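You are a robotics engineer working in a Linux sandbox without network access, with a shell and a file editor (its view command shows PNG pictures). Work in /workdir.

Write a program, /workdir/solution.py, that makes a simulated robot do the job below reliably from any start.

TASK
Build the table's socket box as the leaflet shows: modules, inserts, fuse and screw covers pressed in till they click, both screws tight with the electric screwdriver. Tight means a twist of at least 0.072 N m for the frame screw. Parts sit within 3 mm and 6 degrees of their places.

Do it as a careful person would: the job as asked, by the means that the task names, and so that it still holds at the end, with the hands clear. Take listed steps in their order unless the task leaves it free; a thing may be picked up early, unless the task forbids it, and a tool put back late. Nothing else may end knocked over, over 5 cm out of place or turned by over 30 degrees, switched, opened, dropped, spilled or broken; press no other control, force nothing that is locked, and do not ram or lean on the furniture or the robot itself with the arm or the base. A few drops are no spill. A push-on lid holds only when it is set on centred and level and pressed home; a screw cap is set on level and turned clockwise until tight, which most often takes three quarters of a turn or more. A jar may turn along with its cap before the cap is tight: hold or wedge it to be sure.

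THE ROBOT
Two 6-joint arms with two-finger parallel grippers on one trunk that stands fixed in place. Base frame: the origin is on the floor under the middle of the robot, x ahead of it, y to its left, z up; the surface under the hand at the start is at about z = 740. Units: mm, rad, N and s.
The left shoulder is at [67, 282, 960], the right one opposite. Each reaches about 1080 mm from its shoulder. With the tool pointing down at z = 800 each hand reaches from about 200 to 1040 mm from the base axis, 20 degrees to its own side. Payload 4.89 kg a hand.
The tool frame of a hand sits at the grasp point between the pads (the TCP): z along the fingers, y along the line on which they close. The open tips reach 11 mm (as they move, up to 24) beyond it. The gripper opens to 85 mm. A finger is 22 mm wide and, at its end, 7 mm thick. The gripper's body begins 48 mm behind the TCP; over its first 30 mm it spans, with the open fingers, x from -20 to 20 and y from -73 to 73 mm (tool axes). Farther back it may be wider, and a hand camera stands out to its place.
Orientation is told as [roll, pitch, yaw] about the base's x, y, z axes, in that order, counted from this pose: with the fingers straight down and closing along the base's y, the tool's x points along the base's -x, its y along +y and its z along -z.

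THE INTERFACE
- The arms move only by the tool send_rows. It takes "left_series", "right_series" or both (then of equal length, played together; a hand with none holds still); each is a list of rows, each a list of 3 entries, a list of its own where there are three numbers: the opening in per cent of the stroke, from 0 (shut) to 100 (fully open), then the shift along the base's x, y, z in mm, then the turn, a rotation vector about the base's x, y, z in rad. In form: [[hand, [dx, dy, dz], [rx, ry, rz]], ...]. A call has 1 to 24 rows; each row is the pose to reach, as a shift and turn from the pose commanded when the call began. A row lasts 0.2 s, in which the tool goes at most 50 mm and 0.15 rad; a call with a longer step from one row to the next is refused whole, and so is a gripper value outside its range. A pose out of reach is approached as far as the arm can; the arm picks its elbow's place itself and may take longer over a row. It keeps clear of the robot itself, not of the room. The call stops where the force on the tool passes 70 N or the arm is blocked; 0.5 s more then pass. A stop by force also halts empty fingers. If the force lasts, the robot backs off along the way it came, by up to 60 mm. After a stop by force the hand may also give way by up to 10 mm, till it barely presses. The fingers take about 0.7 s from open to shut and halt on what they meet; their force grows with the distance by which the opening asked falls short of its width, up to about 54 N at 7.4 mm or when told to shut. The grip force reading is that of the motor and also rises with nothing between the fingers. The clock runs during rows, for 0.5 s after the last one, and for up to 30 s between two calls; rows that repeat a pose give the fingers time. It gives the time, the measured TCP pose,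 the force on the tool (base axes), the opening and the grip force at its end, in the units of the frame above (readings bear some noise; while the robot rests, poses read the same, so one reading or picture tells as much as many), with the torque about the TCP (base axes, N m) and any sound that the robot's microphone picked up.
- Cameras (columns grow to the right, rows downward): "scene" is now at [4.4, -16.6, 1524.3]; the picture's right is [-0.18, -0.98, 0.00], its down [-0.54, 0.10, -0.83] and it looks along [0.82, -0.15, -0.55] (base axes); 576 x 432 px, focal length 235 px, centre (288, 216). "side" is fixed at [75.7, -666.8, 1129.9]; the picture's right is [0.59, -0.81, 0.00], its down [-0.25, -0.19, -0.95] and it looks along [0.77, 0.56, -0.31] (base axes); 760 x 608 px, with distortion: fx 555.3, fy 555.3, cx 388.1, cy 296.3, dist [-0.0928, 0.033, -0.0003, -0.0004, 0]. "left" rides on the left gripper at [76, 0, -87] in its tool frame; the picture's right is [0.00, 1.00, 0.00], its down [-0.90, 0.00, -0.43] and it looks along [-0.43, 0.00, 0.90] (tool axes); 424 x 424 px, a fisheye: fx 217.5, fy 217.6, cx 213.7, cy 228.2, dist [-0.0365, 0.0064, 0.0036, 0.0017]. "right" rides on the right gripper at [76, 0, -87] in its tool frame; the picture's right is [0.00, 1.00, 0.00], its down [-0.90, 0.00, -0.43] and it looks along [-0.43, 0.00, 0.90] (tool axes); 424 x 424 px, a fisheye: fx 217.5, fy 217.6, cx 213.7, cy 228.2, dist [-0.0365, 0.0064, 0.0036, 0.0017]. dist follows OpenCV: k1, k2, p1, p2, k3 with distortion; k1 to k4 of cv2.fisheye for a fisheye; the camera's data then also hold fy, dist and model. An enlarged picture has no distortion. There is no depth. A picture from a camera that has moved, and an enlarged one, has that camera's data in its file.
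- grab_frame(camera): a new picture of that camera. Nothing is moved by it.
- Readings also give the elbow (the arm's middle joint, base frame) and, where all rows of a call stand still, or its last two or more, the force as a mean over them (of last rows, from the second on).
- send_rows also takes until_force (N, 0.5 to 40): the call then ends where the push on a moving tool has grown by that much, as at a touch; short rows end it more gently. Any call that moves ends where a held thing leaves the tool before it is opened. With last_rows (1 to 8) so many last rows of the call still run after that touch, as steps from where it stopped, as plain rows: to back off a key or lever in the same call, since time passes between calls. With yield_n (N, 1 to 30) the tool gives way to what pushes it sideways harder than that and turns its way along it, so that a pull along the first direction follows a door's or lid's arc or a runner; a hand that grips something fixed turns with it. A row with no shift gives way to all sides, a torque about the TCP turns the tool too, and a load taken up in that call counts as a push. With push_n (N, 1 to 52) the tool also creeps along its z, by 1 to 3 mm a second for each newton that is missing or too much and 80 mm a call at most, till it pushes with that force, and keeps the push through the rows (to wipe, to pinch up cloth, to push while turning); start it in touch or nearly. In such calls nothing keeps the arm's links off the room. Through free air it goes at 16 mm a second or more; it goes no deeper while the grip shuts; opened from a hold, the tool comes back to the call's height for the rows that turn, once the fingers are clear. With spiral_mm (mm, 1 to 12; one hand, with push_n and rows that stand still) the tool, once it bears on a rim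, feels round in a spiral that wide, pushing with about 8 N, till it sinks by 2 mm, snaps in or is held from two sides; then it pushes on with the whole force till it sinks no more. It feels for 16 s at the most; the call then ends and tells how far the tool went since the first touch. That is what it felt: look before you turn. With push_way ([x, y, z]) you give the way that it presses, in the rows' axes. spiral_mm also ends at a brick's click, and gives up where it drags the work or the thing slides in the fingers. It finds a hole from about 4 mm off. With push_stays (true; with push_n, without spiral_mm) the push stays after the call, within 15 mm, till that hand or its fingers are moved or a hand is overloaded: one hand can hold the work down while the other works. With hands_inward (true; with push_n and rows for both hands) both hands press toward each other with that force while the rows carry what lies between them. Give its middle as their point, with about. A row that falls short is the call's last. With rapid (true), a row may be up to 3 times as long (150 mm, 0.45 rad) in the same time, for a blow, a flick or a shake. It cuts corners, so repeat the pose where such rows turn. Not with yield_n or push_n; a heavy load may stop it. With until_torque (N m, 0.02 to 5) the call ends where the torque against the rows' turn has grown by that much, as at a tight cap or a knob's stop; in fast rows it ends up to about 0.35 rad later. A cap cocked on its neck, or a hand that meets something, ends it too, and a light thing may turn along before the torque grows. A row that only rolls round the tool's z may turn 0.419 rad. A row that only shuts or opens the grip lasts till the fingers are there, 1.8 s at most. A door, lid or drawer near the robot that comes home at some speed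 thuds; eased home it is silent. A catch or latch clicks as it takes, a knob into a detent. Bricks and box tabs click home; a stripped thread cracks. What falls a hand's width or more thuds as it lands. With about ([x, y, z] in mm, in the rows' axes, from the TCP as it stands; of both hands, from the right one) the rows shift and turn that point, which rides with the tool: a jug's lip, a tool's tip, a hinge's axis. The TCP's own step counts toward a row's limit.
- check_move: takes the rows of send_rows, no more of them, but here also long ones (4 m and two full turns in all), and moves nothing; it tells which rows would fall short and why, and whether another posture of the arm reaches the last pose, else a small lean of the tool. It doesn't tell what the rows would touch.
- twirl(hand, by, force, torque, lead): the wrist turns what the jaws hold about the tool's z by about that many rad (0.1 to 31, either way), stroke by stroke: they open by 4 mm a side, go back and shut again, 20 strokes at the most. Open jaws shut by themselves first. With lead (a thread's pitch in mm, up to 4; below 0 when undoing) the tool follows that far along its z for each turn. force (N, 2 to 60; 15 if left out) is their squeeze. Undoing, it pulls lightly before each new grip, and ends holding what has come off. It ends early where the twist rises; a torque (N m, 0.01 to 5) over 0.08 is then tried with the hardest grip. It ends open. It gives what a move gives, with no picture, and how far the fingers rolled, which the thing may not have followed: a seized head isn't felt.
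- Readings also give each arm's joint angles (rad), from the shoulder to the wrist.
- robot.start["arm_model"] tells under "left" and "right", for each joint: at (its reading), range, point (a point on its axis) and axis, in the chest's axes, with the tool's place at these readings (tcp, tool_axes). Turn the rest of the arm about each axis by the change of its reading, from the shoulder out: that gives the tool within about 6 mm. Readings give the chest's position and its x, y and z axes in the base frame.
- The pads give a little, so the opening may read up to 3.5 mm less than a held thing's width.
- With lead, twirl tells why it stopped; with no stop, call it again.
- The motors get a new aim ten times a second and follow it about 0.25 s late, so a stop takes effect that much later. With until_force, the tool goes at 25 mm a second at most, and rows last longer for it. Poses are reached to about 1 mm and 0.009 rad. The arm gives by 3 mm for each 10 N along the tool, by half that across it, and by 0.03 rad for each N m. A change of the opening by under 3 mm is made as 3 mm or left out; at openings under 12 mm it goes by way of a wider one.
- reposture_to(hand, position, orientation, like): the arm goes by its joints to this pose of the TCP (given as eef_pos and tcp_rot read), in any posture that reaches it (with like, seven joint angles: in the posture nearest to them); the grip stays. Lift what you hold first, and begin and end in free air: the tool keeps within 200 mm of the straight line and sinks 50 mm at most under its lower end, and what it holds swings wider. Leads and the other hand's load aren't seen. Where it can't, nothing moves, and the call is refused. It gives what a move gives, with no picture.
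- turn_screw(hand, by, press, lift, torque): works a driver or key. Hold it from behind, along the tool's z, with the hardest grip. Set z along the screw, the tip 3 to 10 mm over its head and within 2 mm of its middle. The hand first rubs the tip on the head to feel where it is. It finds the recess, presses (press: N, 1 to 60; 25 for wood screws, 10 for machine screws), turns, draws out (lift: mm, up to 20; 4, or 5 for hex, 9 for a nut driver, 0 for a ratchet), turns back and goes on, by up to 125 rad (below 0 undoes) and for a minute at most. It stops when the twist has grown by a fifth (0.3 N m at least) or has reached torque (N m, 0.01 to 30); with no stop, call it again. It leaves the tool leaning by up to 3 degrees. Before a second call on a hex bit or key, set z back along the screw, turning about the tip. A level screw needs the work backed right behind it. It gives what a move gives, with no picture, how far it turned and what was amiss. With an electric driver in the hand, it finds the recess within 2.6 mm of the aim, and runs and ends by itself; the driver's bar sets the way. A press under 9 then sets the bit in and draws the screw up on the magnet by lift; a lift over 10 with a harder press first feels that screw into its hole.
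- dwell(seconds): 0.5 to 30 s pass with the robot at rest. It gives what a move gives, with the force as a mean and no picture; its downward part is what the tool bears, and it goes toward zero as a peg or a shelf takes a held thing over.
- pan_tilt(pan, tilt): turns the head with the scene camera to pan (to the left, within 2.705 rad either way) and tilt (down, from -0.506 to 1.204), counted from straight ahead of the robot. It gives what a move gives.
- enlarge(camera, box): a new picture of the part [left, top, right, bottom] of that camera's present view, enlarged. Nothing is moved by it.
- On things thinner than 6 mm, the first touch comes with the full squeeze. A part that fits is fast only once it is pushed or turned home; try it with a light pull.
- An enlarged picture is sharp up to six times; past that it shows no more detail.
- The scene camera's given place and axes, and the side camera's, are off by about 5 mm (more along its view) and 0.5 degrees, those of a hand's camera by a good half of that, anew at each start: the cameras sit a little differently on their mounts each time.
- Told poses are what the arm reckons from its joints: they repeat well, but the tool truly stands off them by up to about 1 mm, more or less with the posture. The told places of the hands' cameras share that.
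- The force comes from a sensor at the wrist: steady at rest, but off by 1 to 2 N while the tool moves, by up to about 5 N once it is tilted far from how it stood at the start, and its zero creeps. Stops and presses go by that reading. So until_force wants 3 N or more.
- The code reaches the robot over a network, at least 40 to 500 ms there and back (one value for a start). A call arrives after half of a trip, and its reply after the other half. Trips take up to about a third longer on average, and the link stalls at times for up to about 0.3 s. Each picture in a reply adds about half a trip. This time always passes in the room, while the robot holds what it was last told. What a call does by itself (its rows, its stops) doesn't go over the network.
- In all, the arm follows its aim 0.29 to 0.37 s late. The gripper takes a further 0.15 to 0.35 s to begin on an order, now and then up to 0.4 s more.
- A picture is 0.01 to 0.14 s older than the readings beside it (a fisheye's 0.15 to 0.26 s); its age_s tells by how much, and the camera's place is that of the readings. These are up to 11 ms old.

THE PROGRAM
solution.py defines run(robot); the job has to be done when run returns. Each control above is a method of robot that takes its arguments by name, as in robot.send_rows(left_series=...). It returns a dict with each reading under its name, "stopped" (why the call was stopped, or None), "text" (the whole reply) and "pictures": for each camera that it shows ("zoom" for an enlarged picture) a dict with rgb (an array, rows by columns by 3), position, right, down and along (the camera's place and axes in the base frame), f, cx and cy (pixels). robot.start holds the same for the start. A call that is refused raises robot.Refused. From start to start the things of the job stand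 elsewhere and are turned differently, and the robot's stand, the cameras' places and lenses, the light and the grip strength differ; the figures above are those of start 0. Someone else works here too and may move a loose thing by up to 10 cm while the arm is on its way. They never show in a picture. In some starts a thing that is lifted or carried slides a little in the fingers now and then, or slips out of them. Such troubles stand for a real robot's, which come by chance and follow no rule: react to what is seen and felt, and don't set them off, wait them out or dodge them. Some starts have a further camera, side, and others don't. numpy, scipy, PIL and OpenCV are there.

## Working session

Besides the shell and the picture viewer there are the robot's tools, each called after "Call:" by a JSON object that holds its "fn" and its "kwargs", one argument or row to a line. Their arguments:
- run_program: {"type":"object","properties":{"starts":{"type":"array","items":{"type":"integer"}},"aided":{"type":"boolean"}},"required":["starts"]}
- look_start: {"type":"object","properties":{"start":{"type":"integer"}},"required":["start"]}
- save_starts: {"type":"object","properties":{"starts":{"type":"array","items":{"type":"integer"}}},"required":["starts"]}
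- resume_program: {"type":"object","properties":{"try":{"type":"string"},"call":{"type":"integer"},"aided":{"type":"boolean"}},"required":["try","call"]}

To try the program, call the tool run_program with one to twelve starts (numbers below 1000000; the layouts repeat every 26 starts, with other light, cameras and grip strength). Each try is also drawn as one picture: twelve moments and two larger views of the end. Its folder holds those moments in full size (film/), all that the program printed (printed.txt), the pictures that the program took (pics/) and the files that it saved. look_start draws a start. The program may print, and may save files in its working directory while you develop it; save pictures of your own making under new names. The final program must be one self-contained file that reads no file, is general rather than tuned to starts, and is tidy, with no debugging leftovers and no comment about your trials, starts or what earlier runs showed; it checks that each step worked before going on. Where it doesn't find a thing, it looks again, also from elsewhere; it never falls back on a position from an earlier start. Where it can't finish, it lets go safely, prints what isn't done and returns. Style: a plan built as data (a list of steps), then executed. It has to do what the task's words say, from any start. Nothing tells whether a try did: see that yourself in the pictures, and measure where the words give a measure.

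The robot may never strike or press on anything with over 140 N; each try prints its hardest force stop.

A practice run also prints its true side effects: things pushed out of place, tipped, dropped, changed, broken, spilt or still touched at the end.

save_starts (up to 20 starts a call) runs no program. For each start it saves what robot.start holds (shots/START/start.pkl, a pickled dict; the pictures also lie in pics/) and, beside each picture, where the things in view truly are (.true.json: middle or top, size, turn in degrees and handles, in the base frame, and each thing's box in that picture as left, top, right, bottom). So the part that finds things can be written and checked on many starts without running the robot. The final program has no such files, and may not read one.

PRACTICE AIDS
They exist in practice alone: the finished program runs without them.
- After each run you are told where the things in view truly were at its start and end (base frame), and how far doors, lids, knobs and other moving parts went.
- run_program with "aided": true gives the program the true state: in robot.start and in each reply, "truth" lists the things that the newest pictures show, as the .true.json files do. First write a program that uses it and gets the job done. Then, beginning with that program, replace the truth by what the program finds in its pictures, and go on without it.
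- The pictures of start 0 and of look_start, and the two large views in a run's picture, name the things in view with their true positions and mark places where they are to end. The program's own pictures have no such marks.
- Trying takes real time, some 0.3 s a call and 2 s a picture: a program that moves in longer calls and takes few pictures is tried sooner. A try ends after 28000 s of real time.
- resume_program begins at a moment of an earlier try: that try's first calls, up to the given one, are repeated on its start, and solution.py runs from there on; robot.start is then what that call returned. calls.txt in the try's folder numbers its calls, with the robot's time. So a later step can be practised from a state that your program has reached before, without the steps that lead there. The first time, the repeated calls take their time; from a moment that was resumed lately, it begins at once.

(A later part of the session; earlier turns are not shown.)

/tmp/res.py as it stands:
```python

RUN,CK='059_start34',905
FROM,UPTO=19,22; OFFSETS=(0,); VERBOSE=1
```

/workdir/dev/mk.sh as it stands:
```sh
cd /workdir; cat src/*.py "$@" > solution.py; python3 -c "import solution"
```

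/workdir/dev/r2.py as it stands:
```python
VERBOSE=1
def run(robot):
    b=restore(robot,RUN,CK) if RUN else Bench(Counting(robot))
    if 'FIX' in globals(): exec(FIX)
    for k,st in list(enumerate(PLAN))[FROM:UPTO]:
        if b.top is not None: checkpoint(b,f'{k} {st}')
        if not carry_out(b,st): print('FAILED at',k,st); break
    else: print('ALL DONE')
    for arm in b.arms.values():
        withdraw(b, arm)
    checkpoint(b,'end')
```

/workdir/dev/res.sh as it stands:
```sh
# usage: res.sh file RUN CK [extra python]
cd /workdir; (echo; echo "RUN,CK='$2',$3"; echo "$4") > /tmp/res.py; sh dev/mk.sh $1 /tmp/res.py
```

Call:
{"fn": "resume_program", "kwargs": {
  "try": "runs/059_start34",
  "call": 905,
  "aided": true
}}

```text
start 34: the program ran to its end; ended at 2381 s after 94 calls; force stops 0; side effects: none; picture: runs/064_start34/film.png
truly, at the start (base frame, mm): socket box housing middle [782.0, 17.0, 760.0], turned 78.0 degrees; power inlet middle [735.0, -316.0, 753.0], turned 14.0 degrees; cable grommet middle [910.0, -397.0, 753.0], turned -100.0 degrees; trim frame middle [655.0, 40.0, 745.0], turned -85.0 degrees; switch module middle [852.0, 258.0, 763.0], turned -145.0 degrees; mains module middle [693.0, 500.0, 762.0], turned 21.0 degrees; mains module middle [870.0, 498.0, 762.0], turned 80.0 degrees; charger module middle [799.0, 396.0, 762.0], turned 11.0 degrees; grey jack carrier middle [925.0, 311.0, 762.0], turned -89.0 degrees; beige jack carrier middle [748.0, 273.0, 762.0], turned -45.0 degrees; blue network insert middle [886.0, -103.0, 747.0], turned -162.0 degrees; yellow network insert middle [760.0, -422.0, 747.0], turned 97.0 degrees; purple video insert middle [674.0, -425.0, 747.0], turned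 -173.0 degrees; green audio insert middle [769.0, -265.0, 747.0], turned 12.0 degrees; fuse carrier middle [977.0, -184.0, 746.0], turned -165.0 degrees; frame screw middle [959.0, 60.0, 744.0], turned 138.0 degrees
truly, at the end (base frame, mm): socket box housing middle [778.0, 16.0, 760.0], turned 79.0 degrees; power inlet middle [745.0, -154.0, 767.0], turned -101.0 degrees; cable grommet middle [810.0, 187.0, 767.0], turned 79.0 degrees; trim frame middle [778.0, 16.0, 785.0], turned -101.0 degrees; switch module middle [755.0, -104.0, 772.0], turned 79.0 degrees; mains module middle [764.0, -56.0, 770.0], turned -101.0 degrees; mains module middle [773.0, -8.0, 770.0], turned -101.0 degrees; charger module middle [782.0, 40.0, 770.0], turned -101.0 degrees; grey jack carrier middle [791.0, 88.0, 770.0], turned 79.0 degrees; beige jack carrier middle [801.0, 137.0, 770.0], turned 79.0 degrees; blue network insert middle [790.0, 78.0, 782.0], turned -101.0 degrees; yellow network insert middle [793.0, 99.0, 782.0], turned -100.0 degrees; purple video insert middle [799.0, 126.0, 782.0], turned 81.0 degrees; green audio insert middle [803.0, 147.0, 782.0], turned 80.0 degrees; fuse carrier middle [757.0, -93.0, 784.0], turned 134.0 degrees; frame screw middle [749.0, -136.0, 785.0], turned 70.0 degrees
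  bit height -0.5
  #1 head driver 0.64 [7.  1.4 0. ] [  3.  -1. -28.]
  hole [0. 0.] 0.5
  hole [-5.  0.] 0.4
  hole [5. 0.] None
  in: touched True sunk 10.4 of 67.5 force [ 0.  0. -1.] 
  push 0: sunk 18.2 moved [ 0.   0.5 -7.8]  
  push 0: sunk 34.0 moved [ -0.2  -0.4 -15.8]  
  push 0: sunk 49.7 moved [ -0.4   0.  -15.7]  
  push 0: sunk 58.8 moved [ 0.3  0.4 -9.1]  
  push 0: sunk 64.3 moved [-0.4  0.  -5.5]  
cover 1: l w16 15>15 c0.9
  in: touched True sunk -0.7 of 4.5 force [-1. -1.  2.] 
  push 0: sunk -0.7 moved [0. 0. 0.]  
  push 3: sunk 3.1 moved [-1.2 -0.3 -3.8] it sank and bears again, or is heard: snap
  press left lean 0: first 0.2, at 20 N -0.1 [-6.  1. 20.] 
cover 2: r w16 0>0 c0.5
  in: touched True sunk 0.9 of 4.6 force [ 1. -0.  2.] 
  push 0: sunk 1.0 moved [ 0.   0.  -0.1]  
  push 3: sunk 0.8 moved [-0.5 -1.   0.1]  it sank and bears again, or i 
  push 6: sunk 1.9 moved [-0.8 -0.4 -1.1]  it sank and bears again, or i heard: snap
  press right lean 0: first 1.0, at 20 N 0.7 [-4. -2. 19.] 
ALL DONE
```

```bash
cd /workdir && sh dev/res.sh dev/r2.py '' 0 "FROM,UPTO=0,22; OFFSETS=(0,0,60,-60); VERBOSE=0"
```

```text
(no output)
```

Call:
{"fn": "run_program", "kwargs": {
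  "starts": [49,51,52,53,54,55,56,57,58,59,60,66],
  "aided": true
}}

```text
start 49: the program ran to its end; ended at 2200 s after 1052 calls; force stops 0; side effects: none; picture: runs/065_start49/film.png
truly, at the start (base frame, mm): socket box housing middle [805.0, 134.0, 760.0], turned -82.0 degrees; power inlet middle [809.0, -388.0, 753.0], turned 102.0 degrees; cable grommet middle [636.0, -95.0, 753.0], turned -40.0 degrees; trim frame middle [710.0, 100.0, 745.0], turned -90.0 degrees; switch module middle [859.0, 493.0, 763.0], turned -50.0 degrees; mains module middle [640.0, 358.0, 762.0], turned -171.0 degrees; mains module middle [889.0, 382.0, 762.0], turned -172.0 degrees; charger module middle [916.0, 163.0, 762.0], turned 49.0 degrees; grey jack carrier middle [643.0, 453.0, 762.0], turned -156.0 degrees; beige jack carrier middle [679.0, 572.0, 762.0], turned 108.0 degrees; blue network insert middle [682.0, -337.0, 747.0], turned -52.0 degrees; yellow network insert middle [894.0, 32.0, 747.0], turned 108.0 degrees; purple video insert middle [712.0, -262.0, 747.0], turned 60.0 degrees; green audio insert middle [662.0, -166.0, 747.0], turned -110.0 degrees; fuse carrier middle [957.0, -9.0, 746.0], turned -160.0 degrees; frame screw middle [657.0, 95.0, 744.0], turned 2.0 degrees
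truly, at the end (base frame, mm): socket box housing middle [808.0, 138.0, 760.0], turned -82.0 degrees; power inlet middle [784.0, 310.0, 767.0], turned 98.0 degrees; cable grommet middle [832.0, -34.0, 767.0], turned -82.0 degrees; trim frame middle [808.0, 139.0, 785.0], turned 98.0 degrees; switch module middle [791.0, 259.0, 771.0], turned -82.0 degrees; mains module middle [798.0, 211.0, 770.0], turned 98.0 degrees; mains module middle [804.0, 162.0, 770.0], turned 98.0 degrees; charger module middle [811.0, 114.0, 770.0], turned -82.0 degrees; grey jack carrier middle [818.0, 65.0, 770.0], turned -82.0 degrees; beige jack carrier middle [825.0, 17.0, 770.0], turned -82.0 degrees; blue network insert middle [816.0, 76.0, 782.0], turned -81.0 degrees; yellow network insert middle [819.0, 55.0, 782.0], turned -82.0 degrees; purple video insert middle [823.0, 27.0, 782.0], turned 98.0 degrees; green audio insert middle [826.0, 6.0, 782.0], turned -82.0 degrees; fuse carrier middle [792.0, 248.0, 784.0], turned -128.0 degrees; frame screw middle [786.0, 291.0, 785.0], turned 81.0 degrees
fit in the grommet: the grommet is not where it was
fit in the cover 1: the cover 1 does not go in
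fit in the cover 1: the cover 1 does not go in
fit in the cover 1: the cover 1 does not go in
fit in the cover 1: the cover 1 does not go in
FAILED at 20 fit in the cover 1

start 51: the program ran to its end; ended at 2119 s after 1095 calls; force stops 0; side effects: none; picture: runs/065_start51/film.png
truly, at the start (base frame, mm): socket box housing middle [884.0, -76.0, 760.0], turned -93.0 degrees; power inlet middle [717.0, -25.0, 753.0], turned 130.0 degrees; cable grommet middle [811.0, -430.0, 753.0], turned -57.0 degrees; trim frame middle [789.0, -30.0, 745.0], turned -87.0 degrees; switch module middle [974.0, 291.0, 763.0], turned 116.0 degrees; mains module middle [774.0, 206.0, 762.0], turned -27.0 degrees; mains module middle [877.0, 321.0, 762.0], turned -72.0 degrees; charger module middle [875.0, 183.0, 762.0], turned 156.0 degrees; grey jack carrier middle [717.0, 379.0, 762.0], turned -66.0 degrees; beige jack carrier middle [984.0, -136.0, 762.0], turned -132.0 degrees; blue network insert middle [743.0, -284.0, 747.0], turned 70.0 degrees; yellow network insert middle [935.0, -357.0, 747.0], turned -64.0 degrees; purple video insert middle [682.0, -80.0, 747.0], turned -102.0 degrees; green audio insert middle [707.0, -577.0, 747.0], turned 72.0 degrees; fuse carrier middle [889.0, -466.0, 746.0], turned 171.0 degrees; frame screw middle [711.0, -137.0, 744.0], turned 149.0 degrees
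truly, at the end (base frame, mm): socket box housing middle [878.0, -79.0, 760.0], turned -94.0 degrees; power inlet middle [892.0, 94.0, 767.0], turned 86.0 degrees; cable grommet middle [866.0, -252.0, 767.0], turned -94.0 degrees; trim frame middle [878.0, -79.0, 785.0], turned 86.0 degrees; switch module middle [888.0, 43.0, 771.0], turned -95.0 degrees; mains module middle [884.0, -6.0, 770.0], turned -94.0 degrees; mains module middle [880.0, -55.0, 770.0], turned -94.0 degrees; charger module middle [877.0, -103.0, 770.0], turned -94.0 degrees; grey jack carrier middle [873.0, -152.0, 770.0], turned -94.0 degrees; beige jack carrier middle [869.0, -201.0, 770.0], turned -94.0 degrees; blue network insert middle [874.0, -142.0, 782.0], turned 86.0 degrees; yellow network insert middle [872.0, -163.0, 782.0], turned -95.0 degrees; purple video insert middle [870.0, -191.0, 782.0], turned 84.0 degrees; green audio insert middle [868.0, -212.0, 782.0], turned -94.0 degrees; fuse carrier middle [887.0, 32.0, 784.0], turned -138.0 degrees; frame screw middle [867.0, -234.0, 785.0], turned 95.0 degrees
fit in the cover 2: the cover 2 does not go in
fit in the cover 2: the cover 2 does not go in
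fit in the cover 2: the cover 2 does not go in
fit in the cover 2: the cover 2 does not go in
FAILED at 21 fit in the cover 2

start 52: the program ran to its end; ended at 2419 s after 1120 calls; force stops 0; side effects: none; picture: runs/065_start52/film.png
truly, at the start (base frame, mm): socket box housing middle [987.0, -77.0, 760.0], turned -95.0 degrees; power inlet middle [835.0, -59.0, 753.0], turned -32.0 degrees; cable grommet middle [756.0, -573.0, 753.0], turned 95.0 degrees; trim frame middle [739.0, -15.0, 745.0], turned 94.0 degrees; switch module middle [884.0, 390.0, 763.0], turned 163.0 degrees; mains module middle [977.0, 240.0, 762.0], turned -78.0 degrees; mains module middle [743.0, 226.0, 762.0], turned 15.0 degrees; charger module middle [861.0, 144.0, 762.0], turned -120.0 degrees; grey jack carrier middle [883.0, 301.0, 762.0], turned 140.0 degrees; beige jack carrier middle [831.0, 57.0, 762.0], turned -72.0 degrees; blue network insert middle [721.0, -269.0, 747.0], turned 81.0 degrees; yellow network insert middle [763.0, -361.0, 747.0], turned 108.0 degrees; purple video insert middle [852.0, -436.0, 747.0], turned -57.0 degrees; green audio insert middle [732.0, -472.0, 747.0], turned -11.0 degrees; fuse carrier middle [738.0, -308.0, 746.0], turned -164.0 degrees; frame screw middle [933.0, -551.0, 743.0], turned 106.0 degrees
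truly, at the end (base frame, mm): socket box housing middle [827.0, -87.0, 760.0], turned -82.0 degrees; power inlet middle [804.0, 85.0, 767.0], turned 98.0 degrees; cable grommet middle [851.0, -258.0, 767.0], turned -82.0 degrees; trim frame middle [828.0, -87.0, 785.0], turned 98.0 degrees; switch module middle [811.0, 35.0, 771.0], turned -82.0 degrees; mains module middle [824.0, -62.0, 770.0], turned -82.0 degrees; mains module middle [817.0, -14.0, 770.0], turned -82.0 degrees; charger module middle [831.0, -111.0, 770.0], turned -82.0 degrees; grey jack carrier middle [837.0, -159.0, 770.0], turned -82.0 degrees; beige jack carrier middle [844.0, -208.0, 770.0], turned -82.0 degrees; blue network insert middle [836.0, -149.0, 782.0], turned -83.0 degrees; yellow network insert middle [839.0, -170.0, 782.0], turned -83.0 degrees; purple video insert middle [842.0, -198.0, 782.0], turned 98.0 degrees; green audio insert middle [845.0, -218.0, 782.0], turned 97.0 degrees; fuse carrier middle [812.0, 24.0, 784.0], turned 169.0 degrees; frame screw middle [807.0, 67.0, 785.0], turned 52.0 degrees
fit in the cover 1: the cover 1 does not go in
fit in the cover 1: the cover 1 does not go in
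fit in the cover 1: the cover 1 does not go in
fit in the cover 1: the cover 1 does not go in
FAILED at 20 fit in the cover 1

start 53: the program ran to its end; ended at 1687 s after 805 calls; force stops 0; side effects: none; picture: runs/065_start53/film.png
truly, at the start (base frame, mm): socket box housing middle [838.0, 114.0, 760.0], turned -73.0 degrees; power inlet middle [759.0, -202.0, 753.0], turned 50.0 degrees; cable grommet middle [769.0, -131.0, 753.0], turned 24.0 degrees; trim frame middle [709.0, 85.0, 745.0], turned -90.0 degrees; switch module middle [763.0, 510.0, 763.0], turned 108.0 degrees; mains module middle [659.0, 315.0, 762.0], turned 109.0 degrees; mains module middle [671.0, 445.0, 762.0], turned -25.0 degrees; charger module middle [996.0, 367.0, 762.0], turned -53.0 degrees; grey jack carrier middle [862.0, 379.0, 762.0], turned -30.0 degrees; beige jack carrier middle [767.0, 409.0, 762.0], turned 137.0 degrees; blue network insert middle [973.0, 6.0, 747.0], turned 124.0 degrees; yellow network insert middle [749.0, -269.0, 747.0], turned -126.0 degrees; purple video insert middle [723.0, -143.0, 747.0], turned -74.0 degrees; green audio insert middle [647.0, 62.0, 747.0], turned 107.0 degrees; fuse carrier middle [806.0, -379.0, 746.0], turned 56.0 degrees; frame screw middle [849.0, -93.0, 744.0], turned -140.0 degrees
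truly, at the end (base frame, mm): socket box housing middle [837.0, 113.0, 760.0], turned -73.0 degrees; power inlet middle [785.0, 279.0, 767.0], turned 107.0 degrees; cable grommet middle [889.0, -52.0, 767.0], turned -72.0 degrees; trim frame middle [837.0, 114.0, 785.0], turned -73.0 degrees; switch module middle [800.0, 230.0, 771.0], turned -72.0 degrees; mains module middle [829.0, 137.0, 770.0], turned 107.0 degrees; mains module middle [815.0, 184.0, 770.0], turned -73.0 degrees; charger module middle [844.0, 90.0, 770.0], turned -73.0 degrees; grey jack carrier middle [859.0, 43.0, 770.0], turned -73.0 degrees; beige jack carrier middle [873.0, -3.0, 770.0], turned -73.0 degrees; blue network insert middle [855.0, 53.0, 782.0], turned 107.0 degrees; yellow network insert middle [862.0, 33.0, 782.0], turned -73.0 degrees; purple video insert middle [870.0, 7.0, 782.0], turned -73.0 degrees; green audio insert middle [876.0, -14.0, 782.0], turned -73.0 degrees; fuse carrier middle [803.0, 220.0, 784.0], turned -147.0 degrees; frame screw middle [790.0, 261.0, 785.0], turned 71.0 degrees
ALL DONE

start 54: the program ran to its end; ended at 1118 s after 599 calls; force stops 0; side effects: tbox yellow on the floor; picture: runs/065_start54/film.png
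truly, at the start (base frame, mm): socket box housing middle [809.0, -59.0, 760.0], turned -87.0 degrees; power inlet middle [946.0, -172.0, 753.0], turned 34.0 degrees; cable grommet middle [816.0, -545.0, 753.0], turned 95.0 degrees; trim frame middle [710.0, -100.0, 745.0], turned -90.0 degrees; switch module middle [726.0, 185.0, 763.0], turned -118.0 degrees; mains module middle [962.0, 56.0, 762.0], turned -17.0 degrees; mains module middle [793.0, 338.0, 762.0], turned 81.0 degrees; charger module middle [1004.0, 316.0, 762.0], turned -125.0 degrees; grey jack carrier middle [800.0, 234.0, 762.0], turned 92.0 degrees; beige jack carrier middle [952.0, -23.0, 762.0], turned -5.0 degrees; blue network insert middle [658.0, -595.0, 747.0], turned -86.0 degrees; yellow network insert middle [652.0, -146.0, 747.0], turned 46.0 degrees; purple video insert middle [653.0, -259.0, 747.0], turned 77.0 degrees; green audio insert middle [707.0, -419.0, 747.0], turned 54.0 degrees; fuse carrier middle [805.0, -494.0, 746.0], turned -163.0 degrees; frame screw middle [645.0, -45.0, 744.0], turned 137.0 degrees
truly, at the end (base frame, mm): socket box housing middle [809.0, -59.0, 760.0], turned -87.0 degrees; power inlet middle [799.0, 114.0, 767.0], turned 93.0 degrees; cable grommet middle [819.0, -233.0, 767.0], turned -87.0 degrees; trim frame middle [710.0, -100.0, 745.0], turned -90.0 degrees; switch module middle [802.0, 63.0, 771.0], turned -87.0 degrees; mains module middle [808.0, -35.0, 770.0], turned -87.0 degrees; mains module middle [805.0, 14.0, 770.0], turned -87.0 degrees; charger module middle [810.0, -84.0, 770.0], turned 93.0 degrees; grey jack carrier middle [813.0, -133.0, 770.0], turned -87.0 degrees; beige jack carrier middle [816.0, -182.0, 770.0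], turned -87.0 degrees; blue network insert middle [813.0, -122.0, 782.0], turned 93.0 degrees; yellow network insert middle [646.0, -152.0, 8.0], turned 78.0 degrees; purple video insert middle [745.0, 118.0, 748.0], turned 135.0 degrees; green audio insert middle [707.0, -419.0, 747.0], turned 54.0 degrees; fuse carrier middle [803.0, 52.0, 784.0], turned -160.0 degrees; frame screw middle [645.0, -45.0, 744.0], turned 137.0 degrees
fit carrier the beige carrier: the left arm did not get through (stopped in row 6 (left hand): the held thing left the tool; the commanded pose is now the measured one)
fit in the yellow insert: the right arm did not get through (stopped in row 5 (right hand): the held thing left the tool; the commanded pose is now the measured one)
fit in the yellow insert: the yellow insert is not in sight
fit in the yellow insert: the yellow insert is not in sight
fit in the yellow insert: the yellow insert is not in sight
FAILED at 11 fit in the yellow insert

start 55: the program ran to its end; ended at 2418 s after 1190 calls; force stops 0; side effects: none; picture: runs/065_start55/film.png
truly, at the start (base frame, mm): socket box housing middle [865.0, 67.0, 760.0], turned 86.0 degrees; power inlet middle [690.0, -316.0, 753.0], turned 99.0 degrees; cable grommet middle [985.0, 26.0, 753.0], turned 126.0 degrees; trim frame middle [715.0, 81.0, 745.0], turned -88.0 degrees; switch module middle [811.0, 404.0, 763.0], turned -111.0 degrees; mains module middle [670.0, 369.0, 762.0], turned 57.0 degrees; mains module middle [774.0, 576.0, 762.0], turned 11.0 degrees; charger module middle [826.0, 322.0, 762.0], turned 136.0 degrees; grey jack carrier middle [953.0, 323.0, 762.0], turned 33.0 degrees; beige jack carrier middle [1043.0, 446.0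, 762.0], turned -47.0 degrees; blue network insert middle [929.0, -354.0, 747.0], turned 39.0 degrees; yellow network insert middle [933.0, -297.0, 747.0], turned 155.0 degrees; purple video insert middle [732.0, -137.0, 747.0], turned 151.0 degrees; green audio insert middle [787.0, -41.0, 747.0], turned 177.0 degrees; fuse carrier middle [652.0, -88.0, 746.0], turned -141.0 degrees; frame screw middle [957.0, -16.0, 744.0], turned -31.0 degrees
truly, at the end (base frame, mm): socket box housing middle [863.0, 67.0, 760.0], turned 84.0 degrees; power inlet middle [846.0, -106.0, 767.0], turned -96.0 degrees; cable grommet middle [879.0, 239.0, 767.0], turned 84.0 degrees; trim frame middle [863.0, 66.0, 785.0], turned -96.0 degrees; switch module middle [851.0, -55.0, 771.0], turned 84.0 degrees; mains module middle [855.0, -7.0, 770.0], turned 84.0 degrees; mains module middle [860.0, 42.0, 770.0], turned -95.0 degrees; charger module middle [865.0, 91.0, 770.0], turned 84.0 degrees; grey jack carrier middle [870.0, 140.0, 770.0], turned 84.0 degrees; beige jack carrier middle [875.0, 189.0, 770.0], turned 84.0 degrees; blue network insert middle [869.0, 129.0, 782.0], turned 85.0 degrees; yellow network insert middle [871.0, 150.0, 782.0], turned 85.0 degrees; purple video insert middle [874.0, 178.0, 782.0], turned 84.0 degrees; green audio insert middle [876.0, 199.0, 782.0], turned 83.0 degrees; fuse carrier middle [852.0, -44.0, 784.0], turned 161.0 degrees; frame screw middle [847.0, -88.0, 785.0], turned 62.0 degrees
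fit in the purple insert: the left arm did not get through (stopped in row 10 (left hand): the held thing left the tool; the commanded pose is now the measured one)
fit in the cover 1: the cover 1 does not go in
fit in the cover 1: the cover 1 does not go in
fit in the cover 1: the cover 1 does not go in
fit in the cover 1: the cover 1 does not go in
FAILED at 20 fit in the cover 1

start 56: the program ran to its end; ended at 2101 s after 959 calls; force stops 0; side effects: none; picture: runs/065_start56/film.png
truly, at the start (base frame, mm): socket box housing middle [831.0, -35.0, 760.0], turned -89.0 degrees; power inlet middle [713.0, -422.0, 753.0], turned 106.0 degrees; cable grommet middle [1006.0, -28.0, 753.0], turned -12.0 degrees; trim frame middle [702.0, 71.0, 745.0], turned -82.0 degrees; switch module middle [950.0, 147.0, 763.0], turned -178.0 degrees; mains module middle [775.0, 350.0, 762.0], turned 153.0 degrees; mains module middle [906.0, 387.0, 762.0], turned -160.0 degrees; charger module middle [986.0, 373.0, 762.0], turned -88.0 degrees; grey jack carrier middle [857.0, 206.0, 762.0], turned 28.0 degrees; beige jack carrier middle [969.0, 241.0, 762.0], turned -8.0 degrees; blue network insert middle [734.0, -493.0, 747.0], turned 10.0 degrees; yellow network insert middle [664.0, -450.0, 747.0], turned 174.0 degrees; purple video insert middle [888.0, -422.0, 747.0], turned 175.0 degrees; green audio insert middle [767.0, -425.0, 747.0], turned -169.0 degrees; fuse carrier middle [652.0, -293.0, 746.0], turned 151.0 degrees; frame screw middle [897.0, -124.0, 744.0], turned 178.0 degrees
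truly, at the end (base frame, mm): socket box housing middle [827.0, -40.0, 760.0], turned -90.0 degrees; power inlet middle [828.0, 134.0, 767.0], turned 90.0 degrees; cable grommet middle [826.0, -213.0, 767.0], turned -90.0 degrees; trim frame middle [827.0, -39.0, 785.0], turned -90.0 degrees; switch module middle [828.0, 83.0, 771.0], turned -91.0 degrees; mains module middle [827.0, 34.0, 770.0], turned 90.0 degrees; mains module middle [827.0, -15.0, 770.0], turned 90.0 degrees; charger module middle [827.0, -64.0, 770.0], turned -90.0 degrees; grey jack carrier middle [827.0, -113.0, 770.0], turned -90.0 degrees; beige jack carrier middle [826.0, -162.0, 770.0], turned -90.0 degrees; blue network insert middle [827.0, -103.0, 782.0], turned 89.0 degrees; yellow network insert middle [827.0, -124.0, 782.0], turned -92.0 degrees; purple video insert middle [826.0, -152.0, 782.0], turned -91.0 degrees; green audio insert middle [826.0, -173.0, 782.0], turned -90.0 degrees; fuse carrier middle [828.0, 72.0, 784.0], turned -150.0 degrees; frame screw middle [828.0, 115.0, 785.0], turned -4.0 degrees
fit in the cover 1: the cover 1 does not go in
fit in the cover 1: the cover 1 does not go in
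fit in the cover 1: the cover 1 does not go in
fit in the cover 1: the cover 1 does not go in
FAILED at 20 fit in the cover 1

start 57: the program ran to its end; ended at 2221 s after 1015 calls; force stops 0; side effects: none; picture: runs/065_start57/film.png
truly, at the start (base frame, mm): socket box housing middle [811.0, -48.0, 760.0], turned -96.0 degrees; power inlet middle [736.0, -331.0, 753.0], turned 111.0 degrees; cable grommet middle [926.0, -140.0, 753.0], turned -71.0 degrees; trim frame middle [701.0, -32.0, 745.0], turned -88.0 degrees; switch module middle [910.0, 160.0, 763.0], turned 161.0 degrees; mains module middle [932.0, 29.0, 762.0], turned 122.0 degrees; mains module middle [808.0, 285.0, 762.0], turned -163.0 degrees; charger module middle [749.0, 421.0, 762.0], turned 76.0 degrees; grey jack carrier middle [707.0, 285.0, 762.0], turned 101.0 degrees; beige jack carrier middle [982.0, 314.0, 762.0], turned -47.0 degrees; blue network insert middle [888.0, -188.0, 747.0], turned 123.0 degrees; yellow network insert middle [707.0, -276.0, 747.0], turned -119.0 degrees; purple video insert middle [659.0, -292.0, 747.0], turned 28.0 degrees; green audio insert middle [774.0, -560.0, 747.0], turned 161.0 degrees; fuse carrier middle [757.0, -512.0, 746.0], turned -59.0 degrees; frame screw middle [691.0, -440.0, 744.0], turned 167.0 degrees
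truly, at the end (base frame, mm): socket box housing middle [808.0, -50.0, 760.0], turned -97.0 degrees; power inlet middle [830.0, 122.0, 767.0], turned 82.0 degrees; cable grommet middle [787.0, -222.0, 767.0], turned -97.0 degrees; trim frame middle [808.0, -50.0, 785.0], turned -97.0 degrees; switch module middle [823.0, 71.0, 771.0], turned -97.0 degrees; mains module middle [817.0, 23.0, 770.0], turned 83.0 degrees; mains module middle [811.0, -26.0, 770.0], turned 83.0 degrees; charger module middle [805.0, -74.0, 770.0], turned 83.0 degrees; grey jack carrier middle [799.0, -123.0, 770.0], turned -97.0 degrees; beige jack carrier middle [793.0, -172.0, 770.0], turned -97.0 degrees; blue network insert middle [800.0, -113.0, 782.0], turned 83.0 degrees; yellow network insert middle [798.0, -134.0, 782.0], turned -97.0 degrees; purple video insert middle [794.0, -161.0, 782.0], turned -97.0 degrees; green audio insert middle [791.0, -182.0, 782.0], turned -97.0 degrees; fuse carrier middle [822.0, 60.0, 784.0], turned -157.0 degrees; frame screw middle [828.0, 104.0, 785.0], turned -24.0 degrees
fit in the cover 1: the cover 1 does not go in
fit in the cover 1: the cover 1 does not go in
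fit in the cover 1: the cover 1 does not go in
fit in the cover 1: the cover 1 does not go in
FAILED at 20 fit in the cover 1

start 58: the program ran to its end; ended at 2358 s after 1152 calls; force stops 0; side effects: none; picture: runs/065_start58/film.png
truly, at the start (base frame, mm): socket box housing middle [796.0, 59.0, 760.0], turned -94.0 degrees; power inlet middle [922.0, -59.0, 753.0], turned 177.0 degrees; cable grommet middle [709.0, -197.0, 753.0], turned -30.0 degrees; trim frame middle [710.0, 50.0, 745.0], turned -90.0 degrees; switch module middle [854.0, 348.0, 763.0], turned -163.0 degrees; mains module middle [669.0, 453.0, 762.0], turned 22.0 degrees; mains module middle [919.0, 504.0, 762.0], turned -17.0 degrees; charger module middle [888.0, 236.0, 762.0], turned 167.0 degrees; grey jack carrier middle [756.0, 309.0, 762.0], turned 27.0 degrees; beige jack carrier middle [751.0, 417.0, 762.0], turned -163.0 degrees; blue network insert middle [657.0, -360.0, 747.0], turned 164.0 degrees; yellow network insert middle [653.0, 29.0, 747.0], turned 171.0 degrees; purple video insert middle [746.0, -362.0, 747.0], turned 128.0 degrees; green audio insert middle [909.0, -5.0, 747.0], turned -148.0 degrees; fuse carrier middle [729.0, -267.0, 746.0], turned 6.0 degrees; frame screw middle [655.0, -110.0, 744.0], turned -58.0 degrees
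truly, at the end (base frame, mm): socket box housing middle [791.0, 59.0, 760.0], turned -93.0 degrees; power inlet middle [799.0, 233.0, 767.0], turned 87.0 degrees; cable grommet middle [783.0, -114.0, 767.0], turned -93.0 degrees; trim frame middle [791.0, 59.0, 785.0], turned -93.0 degrees; switch module middle [797.0, 182.0, 771.0], turned -93.0 degrees; mains module middle [792.0, 84.0, 770.0], turned -93.0 degrees; mains module middle [795.0, 133.0, 770.0], turned -93.0 degrees; charger module middle [790.0, 35.0, 770.0], turned 87.0 degrees; grey jack carrier middle [788.0, -14.0, 770.0], turned -93.0 degrees; beige jack carrier middle [785.0, -63.0, 770.0], turned -93.0 degrees; blue network insert middle [788.0, -4.0, 782.0], turned 87.0 degrees; yellow network insert middle [787.0, -25.0, 782.0], turned -94.0 degrees; purple video insert middle [786.0, -52.0, 782.0], turned -93.0 degrees; green audio insert middle [785.0, -73.0, 782.0], turned -93.0 degrees; fuse carrier middle [796.0, 171.0, 784.0], turned -167.0 degrees; frame screw middle [799.0, 214.0, 785.0], turned 11.0 degrees
put in the screw 2: the right arm did not get through (stopped in row 8 (right hand): the held thing left the tool; the commanded pose is now the measured one)
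fit in the cover 1: the cover 1 does not go in
fit in the cover 1: the cover 1 does not go in
fit in the cover 1: the cover 1 does not go in
ALL DONE

start 59: the program ran to its end; ended at 1883 s after 942 calls; force stops 0; side effects: none; picture: runs/065_start59/film.png
truly, at the start (base frame, mm): socket box housing middle [797.0, -79.0, 760.0], turned -88.0 degrees; power inlet middle [697.0, -376.0, 753.0], turned 156.0 degrees; cable grommet middle [914.0, -336.0, 753.0], turned -57.0 degrees; trim frame middle [684.0, -103.0, 745.0], turned 95.0 degrees; switch module middle [905.0, 184.0, 763.0], turned 35.0 degrees; mains module middle [800.0, 305.0, 762.0], turned 14.0 degrees; mains module middle [923.0, 326.0, 762.0], turned 16.0 degrees; charger module middle [935.0, 97.0, 762.0], turned -63.0 degrees; grey jack carrier middle [725.0, 309.0, 762.0], turned -108.0 degrees; beige jack carrier middle [698.0, 152.0, 762.0], turned -161.0 degrees; blue network insert middle [861.0, -565.0, 747.0], turned 145.0 degrees; yellow network insert middle [877.0, -414.0, 747.0], turned 51.0 degrees; purple video insert middle [718.0, -522.0, 747.0], turned 17.0 degrees; green audio insert middle [918.0, -202.0, 747.0], turned 69.0 degrees; fuse carrier middle [769.0, -463.0, 746.0], turned 77.0 degrees; frame screw middle [896.0, -139.0, 744.0], turned -15.0 degrees
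truly, at the end (base frame, mm): socket box housing middle [795.0, -80.0, 760.0], turned -88.0 degrees; power inlet middle [789.0, 93.0, 767.0], turned 93.0 degrees; cable grommet middle [803.0, -253.0, 767.0], turned -88.0 degrees; trim frame middle [795.0, -80.0, 785.0], turned 92.0 degrees; switch module middle [791.0, 42.0, 771.0], turned -88.0 degrees; mains module middle [793.0, -7.0, 770.0], turned -88.0 degrees; mains module middle [794.0, -56.0, 770.0], turned -88.0 degrees; charger module middle [796.0, -105.0, 770.0], turned -88.0 degrees; grey jack carrier middle [798.0, -154.0, 770.0], turned -88.0 degrees; beige jack carrier middle [800.0, -202.0, 770.0], turned -88.0 degrees; blue network insert middle [798.0, -143.0, 782.0], turned 93.0 degrees; yellow network insert middle [799.0, -164.0, 782.0], turned -88.0 degrees; purple video insert middle [800.0, -192.0, 782.0], turned -88.0 degrees; green audio insert middle [801.0, -213.0, 782.0], turned -90.0 degrees; fuse carrier middle [791.0, 31.0, 784.0], turned -72.0 degrees; frame screw middle [802.0, -235.0, 785.0], turned 67.0 degrees
fit in the charger: the left arm did not get through (stopped in row 7 (left hand): the held thing left the tool; the commanded pose is now the measured one)
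fit carrier the grey carrier: the left arm did not get through (stopped in row 8 (left hand): the held thing left the tool; the commanded pose is now the measured one)
put in the screw 2: the right arm did not get through (stopped in row 2 (right hand): the held thing left the tool; the commanded pose is now the measured one)
ALL DONE

start 60: the program ran to its end; ended at 2337 s after 1159 calls; force stops 0; side effects: none; picture: runs/065_start60/film.png
truly, at the start (base frame, mm): socket box housing middle [782.0, 17.0, 760.0], turned 78.0 degrees; power inlet middle [735.0, -316.0, 753.0], turned 14.0 degrees; cable grommet middle [910.0, -397.0, 753.0], turned -100.0 degrees; trim frame middle [655.0, 40.0, 745.0], turned -85.0 degrees; switch module middle [852.0, 258.0, 763.0], turned -145.0 degrees; mains module middle [693.0, 500.0, 762.0], turned 21.0 degrees; mains module middle [870.0, 498.0, 762.0], turned 80.0 degrees; charger module middle [799.0, 396.0, 762.0], turned 11.0 degrees; grey jack carrier middle [925.0, 311.0, 762.0], turned -89.0 degrees; beige jack carrier middle [748.0, 273.0, 762.0], turned -45.0 degrees; blue network insert middle [886.0, -103.0, 747.0], turned -162.0 degrees; yellow network insert middle [760.0, -422.0, 747.0], turned 97.0 degrees; purple video insert middle [674.0, -425.0, 747.0], turned -173.0 degrees; green audio insert middle [769.0, -265.0, 747.0], turned 12.0 degrees; fuse carrier middle [977.0, -184.0, 746.0], turned -165.0 degrees; frame screw middle [885.0, 76.0, 743.0], turned -30.0 degrees
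truly, at the end (base frame, mm): socket box housing middle [783.0, 16.0, 760.0], turned 78.0 degrees; power inlet middle [745.0, -153.0, 767.0], turned -102.0 degrees; trim frame middle [783.0, 16.0, 785.0], turned -103.0 degrees; switch module middle [756.0, -103.0, 771.0], turned 77.0 degrees; mains module middle [767.0, -55.0, 770.0], turned -102.0 degrees; mains module middle [777.0, -8.0, 770.0], turned -102.0 degrees; charger module middle [788.0, 40.0, 770.0], turned -103.0 degrees; grey jack carrier middle [799.0, 88.0, 770.0], turned 78.0 degrees; beige jack carrier middle [809.0, 136.0, 770.0], turned 78.0 degrees; blue network insert middle [796.0, 78.0, 782.0], turned 77.0 degrees; yellow network insert middle [801.0, 98.0, 782.0], turned -102.0 degrees; purple video insert middle [807.0, 126.0, 782.0], turned -102.0 degrees; green audio insert middle [811.0, 146.0, 782.0], turned 77.0 degrees; fuse carrier middle [759.0, -93.0, 784.0], turned 174.0 degrees; frame screw middle [749.0, -135.0, 785.0], turned 47.0 degrees; screw cover middle [816.0, 167.0, 797.0], turned -70.0 degrees
fit in the grommet: the right arm did not get through (stopped in row 16 (right hand): the held thing left the tool; the commanded pose is now the measured one)
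fit carrier the grey carrier: the right arm did not get through (stopped in row 6 (right hand): the held thing left the tool; the commanded pose is now the measured one)
fit carrier the grey carrier: the left arm did not get through (stopped in row 20 (left hand): the held thing left the tool; the commanded pose is now the measured one)
fit in the cover 2: the cover 2 does not go in
ALL DONE

start 66: the program ran to its end; ended at 2295 s after 1137 calls; force stops 0; side effects: none; picture: runs/065_start66/film.png
truly, at the start (base frame, mm): socket box housing middle [815.0, -22.0, 760.0], turned 91.0 degrees; power inlet middle [648.0, -281.0, 753.0], turned -176.0 degrees; cable grommet middle [643.0, -394.0, 753.0], turned 153.0 degrees; trim frame middle [731.0, -16.0, 745.0], turned -89.0 degrees; switch module middle [939.0, 121.0, 763.0], turned 86.0 degrees; mains module middle [782.0, 239.0, 762.0], turned 102.0 degrees; mains module middle [878.0, 367.0, 762.0], turned 45.0 degrees; charger module middle [712.0, 442.0, 762.0], turned -115.0 degrees; grey jack carrier middle [853.0, 267.0, 762.0], turned 21.0 degrees; beige jack carrier middle [765.0, 366.0, 762.0], turned -110.0 degrees; blue network insert middle [901.0, -424.0, 747.0], turned 54.0 degrees; yellow network insert middle [879.0, 52.0, 747.0], turned -144.0 degrees; purple video insert middle [948.0, -77.0, 747.0], turned -130.0 degrees; green audio insert middle [880.0, -102.0, 747.0], turned -132.0 degrees; fuse carrier middle [651.0, -158.0, 746.0], turned 29.0 degrees; frame screw middle [642.0, -117.0, 743.0], turned -145.0 degrees
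truly, at the end (base frame, mm): socket box housing middle [810.0, -22.0, 760.0], turned 92.0 degrees; power inlet middle [817.0, -195.0, 767.0], turned -87.0 degrees; cable grommet middle [804.0, 151.0, 767.0], turned 92.0 degrees; trim frame middle [810.0, -21.0, 785.0], turned -88.0 degrees; switch module middle [815.0, -144.0, 771.0], turned 93.0 degrees; mains module middle [813.0, -95.0, 770.0], turned -87.0 degrees; mains module middle [811.0, -46.0, 770.0], turned -88.0 degrees; charger module middle [809.0, 3.0, 770.0], turned 92.0 degrees; grey jack carrier middle [808.0, 52.0, 770.0], turned 92.0 degrees; beige jack carrier middle [806.0, 101.0, 770.0], turned 92.0 degrees; blue network insert middle [808.0, 41.0, 782.0], turned -87.0 degrees; yellow network insert middle [807.0, 62.0, 782.0], turned 92.0 degrees; purple video insert middle [806.0, 90.0, 782.0], turned -88.0 degrees; green audio insert middle [805.0, 111.0, 782.0], turned 92.0 degrees; fuse carrier middle [815.0, -133.0, 784.0], turned 153.0 degrees; frame screw middle [816.0, -177.0, 785.0], turned 101.0 degrees
fit carrier the beige carrier: the fingers did not get down to the purple insert
fit in the cover 2: the cover 2 does not go in
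fit in the cover 2: the cover 2 does not go in
fit in the cover 2: the cover 2 does not go in
fit in the cover 2: the cover 2 does not go in
FAILED at 21 fit in the cover 2
```

```bash
cd /workdir; for s in 49 51 52 53 55 56 57 58 59 60 66; do echo "== $s"; grep -v '^      ' runs/065_start$s/trace.txt | sed -n '/^ck.* 20 fit/,$p' | grep '^cover.*>\|in: \|push\|press' | grep -v via | sed 's/ moved / /; s/ it sank and bears again, or i.\{0,2\}/ S/; s/force.*//; s/touched //; s/sunk //; s/  */ /g' | tr '\n' ';' | cut -c1-700; echo; done
```

```text
== 49
cover 1: r w16 0>0 c0.5; in: True 2.1 of 4.5 ; push 0: 2.3 [ 0.3 0.1 -0.2] ; push 3: 2.1 [-0.5 -1.3 0.2] S; push 6: 1.9 [ 0.1 -1. 0.1] S;cover 1: r w16 0>0 c0.6; in: True -0.6 of 4.1 ; push 0: -0.6 [0.1 0. 0. ] ; push 3: 2.2 [-0.3 -1.1 -2.8] ; push 3: 2.1 [2.4 1. 0.1] ; push 6: 1.8 [-1.1 2.4 0.3] S;cover 1: r w16 0>0 c0.6; in: True -0.2 of 5.5 ; push 0: -0.2 [0.1 0.1 0. ] ; push 3: 2.6 [-0.1 -1.5 -2.9] S; push 3: 2.4 [-1.4 -0.5 0.2] S; push 6: 2.4 [-1. -0.4 -0.1] S;cover 1: r w16 0>0 c0.6; in: True -0.4 of 5.2 ; push 0: -0.4 [0.1 0.1 0. ] ; push 3: 2.5 [-0.4 -1.5 -3. ] ; push 3: 2.6 [1.3 0.9 0. ] ; push 6: 2.5 [2.1 5.3 0.2] ;

== 51
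cover 1: r w16 30>30 c1.4; in: False 2.0 of 3.8 ; push 0: 2.1 [ 0.3 -0.1 -0.1] ; push 3: 1.8 [-0.9 -1.1 0.2] S; push 6: 2.9 [-3. -0.1 -1.2] Seard: snap; press left lean 15: first -1.7, at 20 N -2.2 [-7. 0. 20.] ;cover 2: r w16 0>0 c0.5; in: True 1.9 of 4.5 ; push 0: 2.0 [ 0.5 0. -0.1] ; push 3: 1.8 [-0.9 -1.3 0.1] S; push 6: 1.6 [-1.7 0. 0.2] S;cover 2: r w16 0>0 c0.5; in: True 1.8 of 4.6 ; push 0: 1.7 [ 0.6 -0.3 0.1] ; push 3: 1.7 [-1.6 -1.4 0. ] S; push 6: 1.9 [-1.1 -1.4 -0.3] S;cover 2: r w16 0>0 c0.5; in: True 1.6 of 4.6 ; push 0: 1.7 [ 0.4 0.1 -0.1] ; push 3: 1.8 [-2.2 -0.1 -0.1] S; push 6: 1.6 [-0.5 -0.8 0.1] S;cover 2: r w16 0>0 c0.5; in: True 2.4 of 4.8 ; push 0: 2.5 [ 0.5 0. -0.1] ;

== 52
cover 1: r w16 15>15 c0.9; in: True -0.1 of 4.6 ; push 0: -0.1 [0.1 0. 0. ] ; push 3: 2.6 [ 0.4 0.3 -2.7] S; push 3: 2.6 [-2.3 -0.8 0. ] S; push 6: 2.6 [1.1 1.5 0. ] S;cover 1: l w16 0>0 c0.5; in: True 1.7 of 4.9 ; push 0: 1.8 [ 0.7 -0.4 -0.2] ; push 3: 1.4 [-2.4 0.3 0.4] S; push 6: 1.6 [-0.6 0.1 -0.2] S;cover 1: l w16 0>0 c0.5; in: True -1.5 of 4.5 ; push 0: -1.5 [0. 0. 0.] ; push 3: 1.3 [ 1.9 -0.2 -2.7] S; push 3: 1.0 [-3.5 -0.2 0.2] S; push 6: 1.2 [ 0.2 0.9 -0.2] S;cover 1: l w16 0>0 c0.5; in: True 1.5 of 4.6 ; push 0: 1.5 [ 0.5 -0.1 0. ] ; push 3: 1.5 [-2.8 0.8 -0.1] S; push 6: 1.2 [-3.1 -0.4 0.3] S;

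== 53
cover 1: r w16 15>15 c0.9; in: True -0.7 of 4.5 ; push 0: -0.7 [0. 0. 0.] ; push 3: 3.4 [-0.1 -0.9 -4.1] Seard: snap; press right lean 15: first 0.4, at 20 N -0.1 [-4. -0. 20.] ;cover 2: l w16 -30>-30 c2.2; in: True -0.9 of 4.0 ; push 0: -1.0 [-0.1 0. 0. ] ; push 3: 1.7 [-4.1 0.4 -2.7] S; push 3: 3.1 [-1.6 -1.7 -1.4] Sheard: snap; press left lean 0: first 0.3, at 20 N -0.1 [-6. 1. 21.] ;

== 55
cover 1: r w16 0>0 c0.5; in: False 2.5 of 4.4 ; push 0: 2.6 [ 0.4 0.1 -0.1] ; push 3: 2.2 [-1.6 -2.1 0.3] S; push 6: 2.0 [-1. -0.5 0.1] S;cover 1: r w16 0>0 c0.5; in: True 3.1 of 4.7 ; push 0: 3.2 [ 0.3 0.1 -0.1] ; push 3: 3.1 [-1.5 -1.1 0. ] S; push 6: 2.6 [-1. -0.6 0.4] S;cover 1: r w16 0>0 c0.5; in: True 1.9 of 5.1 ; push 0: 2.0 [ 0.3 -0.1 -0.1] ; push 3: 1.8 [-2.3 -0.9 0.2] S; push 6: 1.8 [1.6 3.5 0. ] S;cover 1: r w16 0>0 c0.5; in: True 1.8 of 4.5 ; push 0: 1.9 [ 0.2 -0.1 -0.1] ; push 3: 1.8 [-1. -1.1 0. ] S; push 6: 1.8 [-2.5 -0.2 0. ] S;

== 56
cover 1: r w16 0>0 c0.5; in: True -1.2 of 4.2 ; push 0: -1.2 [0.1 0. 0. ] ; push 3: 1.6 [-1.9 -2.1 -2.9] S; push 3: 1.5 [-2.1 -1.3 0.1] S; push 6: 1.5 [-2.2 -0.8 -0.1] S;cover 1: r w16 0>0 c0.5; in: True 1.6 of 4.9 ; push 0: 1.7 [ 0.2 0.1 -0.1] ; push 3: 1.6 [-0.7 -0.8 0.1] S; push 6: 1.4 [-2.5 -1. 0.1] S;cover 1: r w16 0>0 c0.5; in: True -1.6 of 4.3 ; push 0: -1.6 [0.1 0. 0. ] ; push 3: 1.2 [ 0.8 -0.9 -2.9] S; push 3: 1.1 [-0.5 0. 0. ] S; push 6: 1.0 [-1. -1.5 0. ] S;cover 1: r w16 0>0 c0.5; in: True -1.2 of 4.4 ; push 0: -1.2 [0.1 0. 0. ] ; push 3: 1.5 [-1.1 -1.2 -2.8] S; push 3: 1.3 [-2.2 -0.6 0.2] S; push 6: 1.2 [-0.4 -0.5 0. ] S;

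== 57
cover 1: r w16 0>0 c0.6; in: True -0.3 of 4.5 ; push 0: -0.2 [ 0.5 0.1 -0.1] ; push 3: 2.4 [-2.2 -0.6 -2.7] S; push 3: 2.6 [ 1.4 1. -0.1] S; push 6: 2.5 [-0.7 -1.3 0.1] S;cover 1: r w16 0>0 c0.6; in: True 2.6 of 4.9 ; push 0: 2.7 [ 0.5 0.1 -0.1] ; push 3: 2.4 [-1.1 -1.3 0.2] S; push 6: 2.5 [-2.1 -0.7 -0.1] S;cover 1: r w16 0>0 c0.6; in: True 2.2 of 4.6 ; push 0: 2.4 [ 0.5 0.1 -0.2] ; push 3: 2.0 [-2. -1.2 0.4] S; push 6: 2.2 [ 0.5 1. -0.2] S;cover 1: r w16 0>0 c0.6; in: True -0.6 of 4.7 ; push 0: -0.6 [0. 0. 0.] ; push 3: 2.2 [-0.8 -1.1 -2.9] S; push 3: 2.4 [ 0.1 1.1 -0.1] S; push 6: 2.2 [-1.3 -1.1 0.1] S;

== 58
cover 1: r w16 30>30 c1.4; in: False 3.0 of 4.1 ; push 0: 3.1 [ 0.1 -0.1 -0.1] ; push 3: 2.8 [-0.7 -0.7 0.2] S; push 6: 2.9 [ 0.5 -0.7 -0.1] S;cover 1: l w16 0>0 c0.5; in: True 1.9 of 4.9 ; push 0: 2.0 [ 0.2 -0.2 -0.1] ; push 3: 1.8 [-1.7 -0.5 0.2] S; push 6: 1.7 [-3.2 0.6 0.1] S;cover 1: l w16 0>0 c0.5; in: True 1.4 of 4.1 ; push 0: 1.5 [ 0.3 -0.1 -0.1] ; push 3: 1.6 [-0.7 -0.8 0. ] S; push 6: 1.4 [-3.8 1.3 0.1] S;cover 1: l w16 0>0 c0.5; in: True 1.7 of 4.3 ; push 0: 1.8 [ 0.1 0. -0.1] ; push 3: 3.0 [-1.4 -0.1 -1.1] Sheard: snap; press left lean 0: first 0.8, at 20 N 0.4 [-6. 2. 21.] ;cover 2: r w16 0>0 c0.5; in: True 0.3 of 4.9 ; push 0: 0.3 [0. 0. 0.] ; push 3: 4.4 [-2. 0.7 -4.1] Seard: 

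== 59
cover 1: r w16 0>0 c0.5; in: True 1.7 of 4.1 ; push 0: 1.8 [ 0.5 0.2 -0.1] ; push 3: 1.5 [-1.3 -1.5 0.2] S; push 6: 2.8 [-0.9 -0.4 -1.4] Seard: snap; press right lean 0: first 1.1, at 20 N 0.7 [-5. -2. 21.] ;cover 2: r w16 0>0 c0.6; in: True 0.2 of 4.6 ; push 0: 0.2 [0. 0.1 0. ] ; push 3: 4.3 [-3. 0.6 -4.1] Seard: snap; press right lean 0: first -0.6, at 20 N -1.0 [-4. -4. 19.] ;

== 60
cover 1: l w16 15>15 c0.9; in: True -0.8 of 4.2 ; push 0: -0.8 [0.1 0. 0. ] ; push 3: 3.2 [-0.3 0.8 -3.9] Sheard: snap; press left lean 0: first 0.5, at 20 N 0.1 [-6. 2. 20.] ;cover 2: r w16 0>0 c0.5; in: True 1.9 of 4.6 ; push 0: 2.0 [ 0.4 0.2 -0.1] ; push 3: 1.8 [-1.3 -0.3 0.1] S; push 6: 1.9 [0.7 0.6 0. ] S;cover 2: r w16 0>0 c0.5; in: True -0.8 of 5.2 ; push 0: 1.9 [ 0.8 0.2 -2.7] ; push 0: 1.9 [0.1 0.1 0. ] ; push 3: 3.1 [-1.9 -0.8 -1.2] Seard: snap; press right lean 0: first 0.4, at 20 N 0.1 [-5. -2. 19.] ;

== 66
cover 1: r w16 0>0 c0.5; in: True 1.9 of 4.6 ; push 0: 2.1 [ 0.2 0.1 -0.2] ; push 3: 3.3 [-2.1 -1.3 -1.2] Seard: snap; press right lean 0: first 0.1, at 20 N -0.2 [-7. -2. 20.] ;cover 2: r w16 15>15 c0.9; in: True 0.7 of 4.5 ; push 0: 0.8 [ 0.2 0.1 -0.1] ; push 3: 1.0 [-0.1 0.8 -0.2] S; push 6: 0.6 [-1.5 -1. 0.4] S;cover 2: l w16 0>0 c0.5; in: True 1.1 of 4.6 ; push 0: 1.2 [ 0.4 0. -0.1] ; push 3: 1.1 [-2.2 0.3 0.1] S; push 6: 1.2 [ 0.6 2.1 -0.2] S;cover 2: l w16 0>0 c0.5; in: True -1.5 of 4.1 ; push 0: 1.3 [ 0.2 0.2 -2.8] ; push 0: 1.3 [ 0.4 -0.1 0. ] ; push 3: 1.4 [ 0.3 1. -0.2] S; push 6: 1.2 [-3. -0.1 0.2] S;cover 2: l w16 0>0 c0.5; in: True 1.4 of 4.7 ; push 0: 1.5 [ 0.1 0. -0.1] ; push
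```

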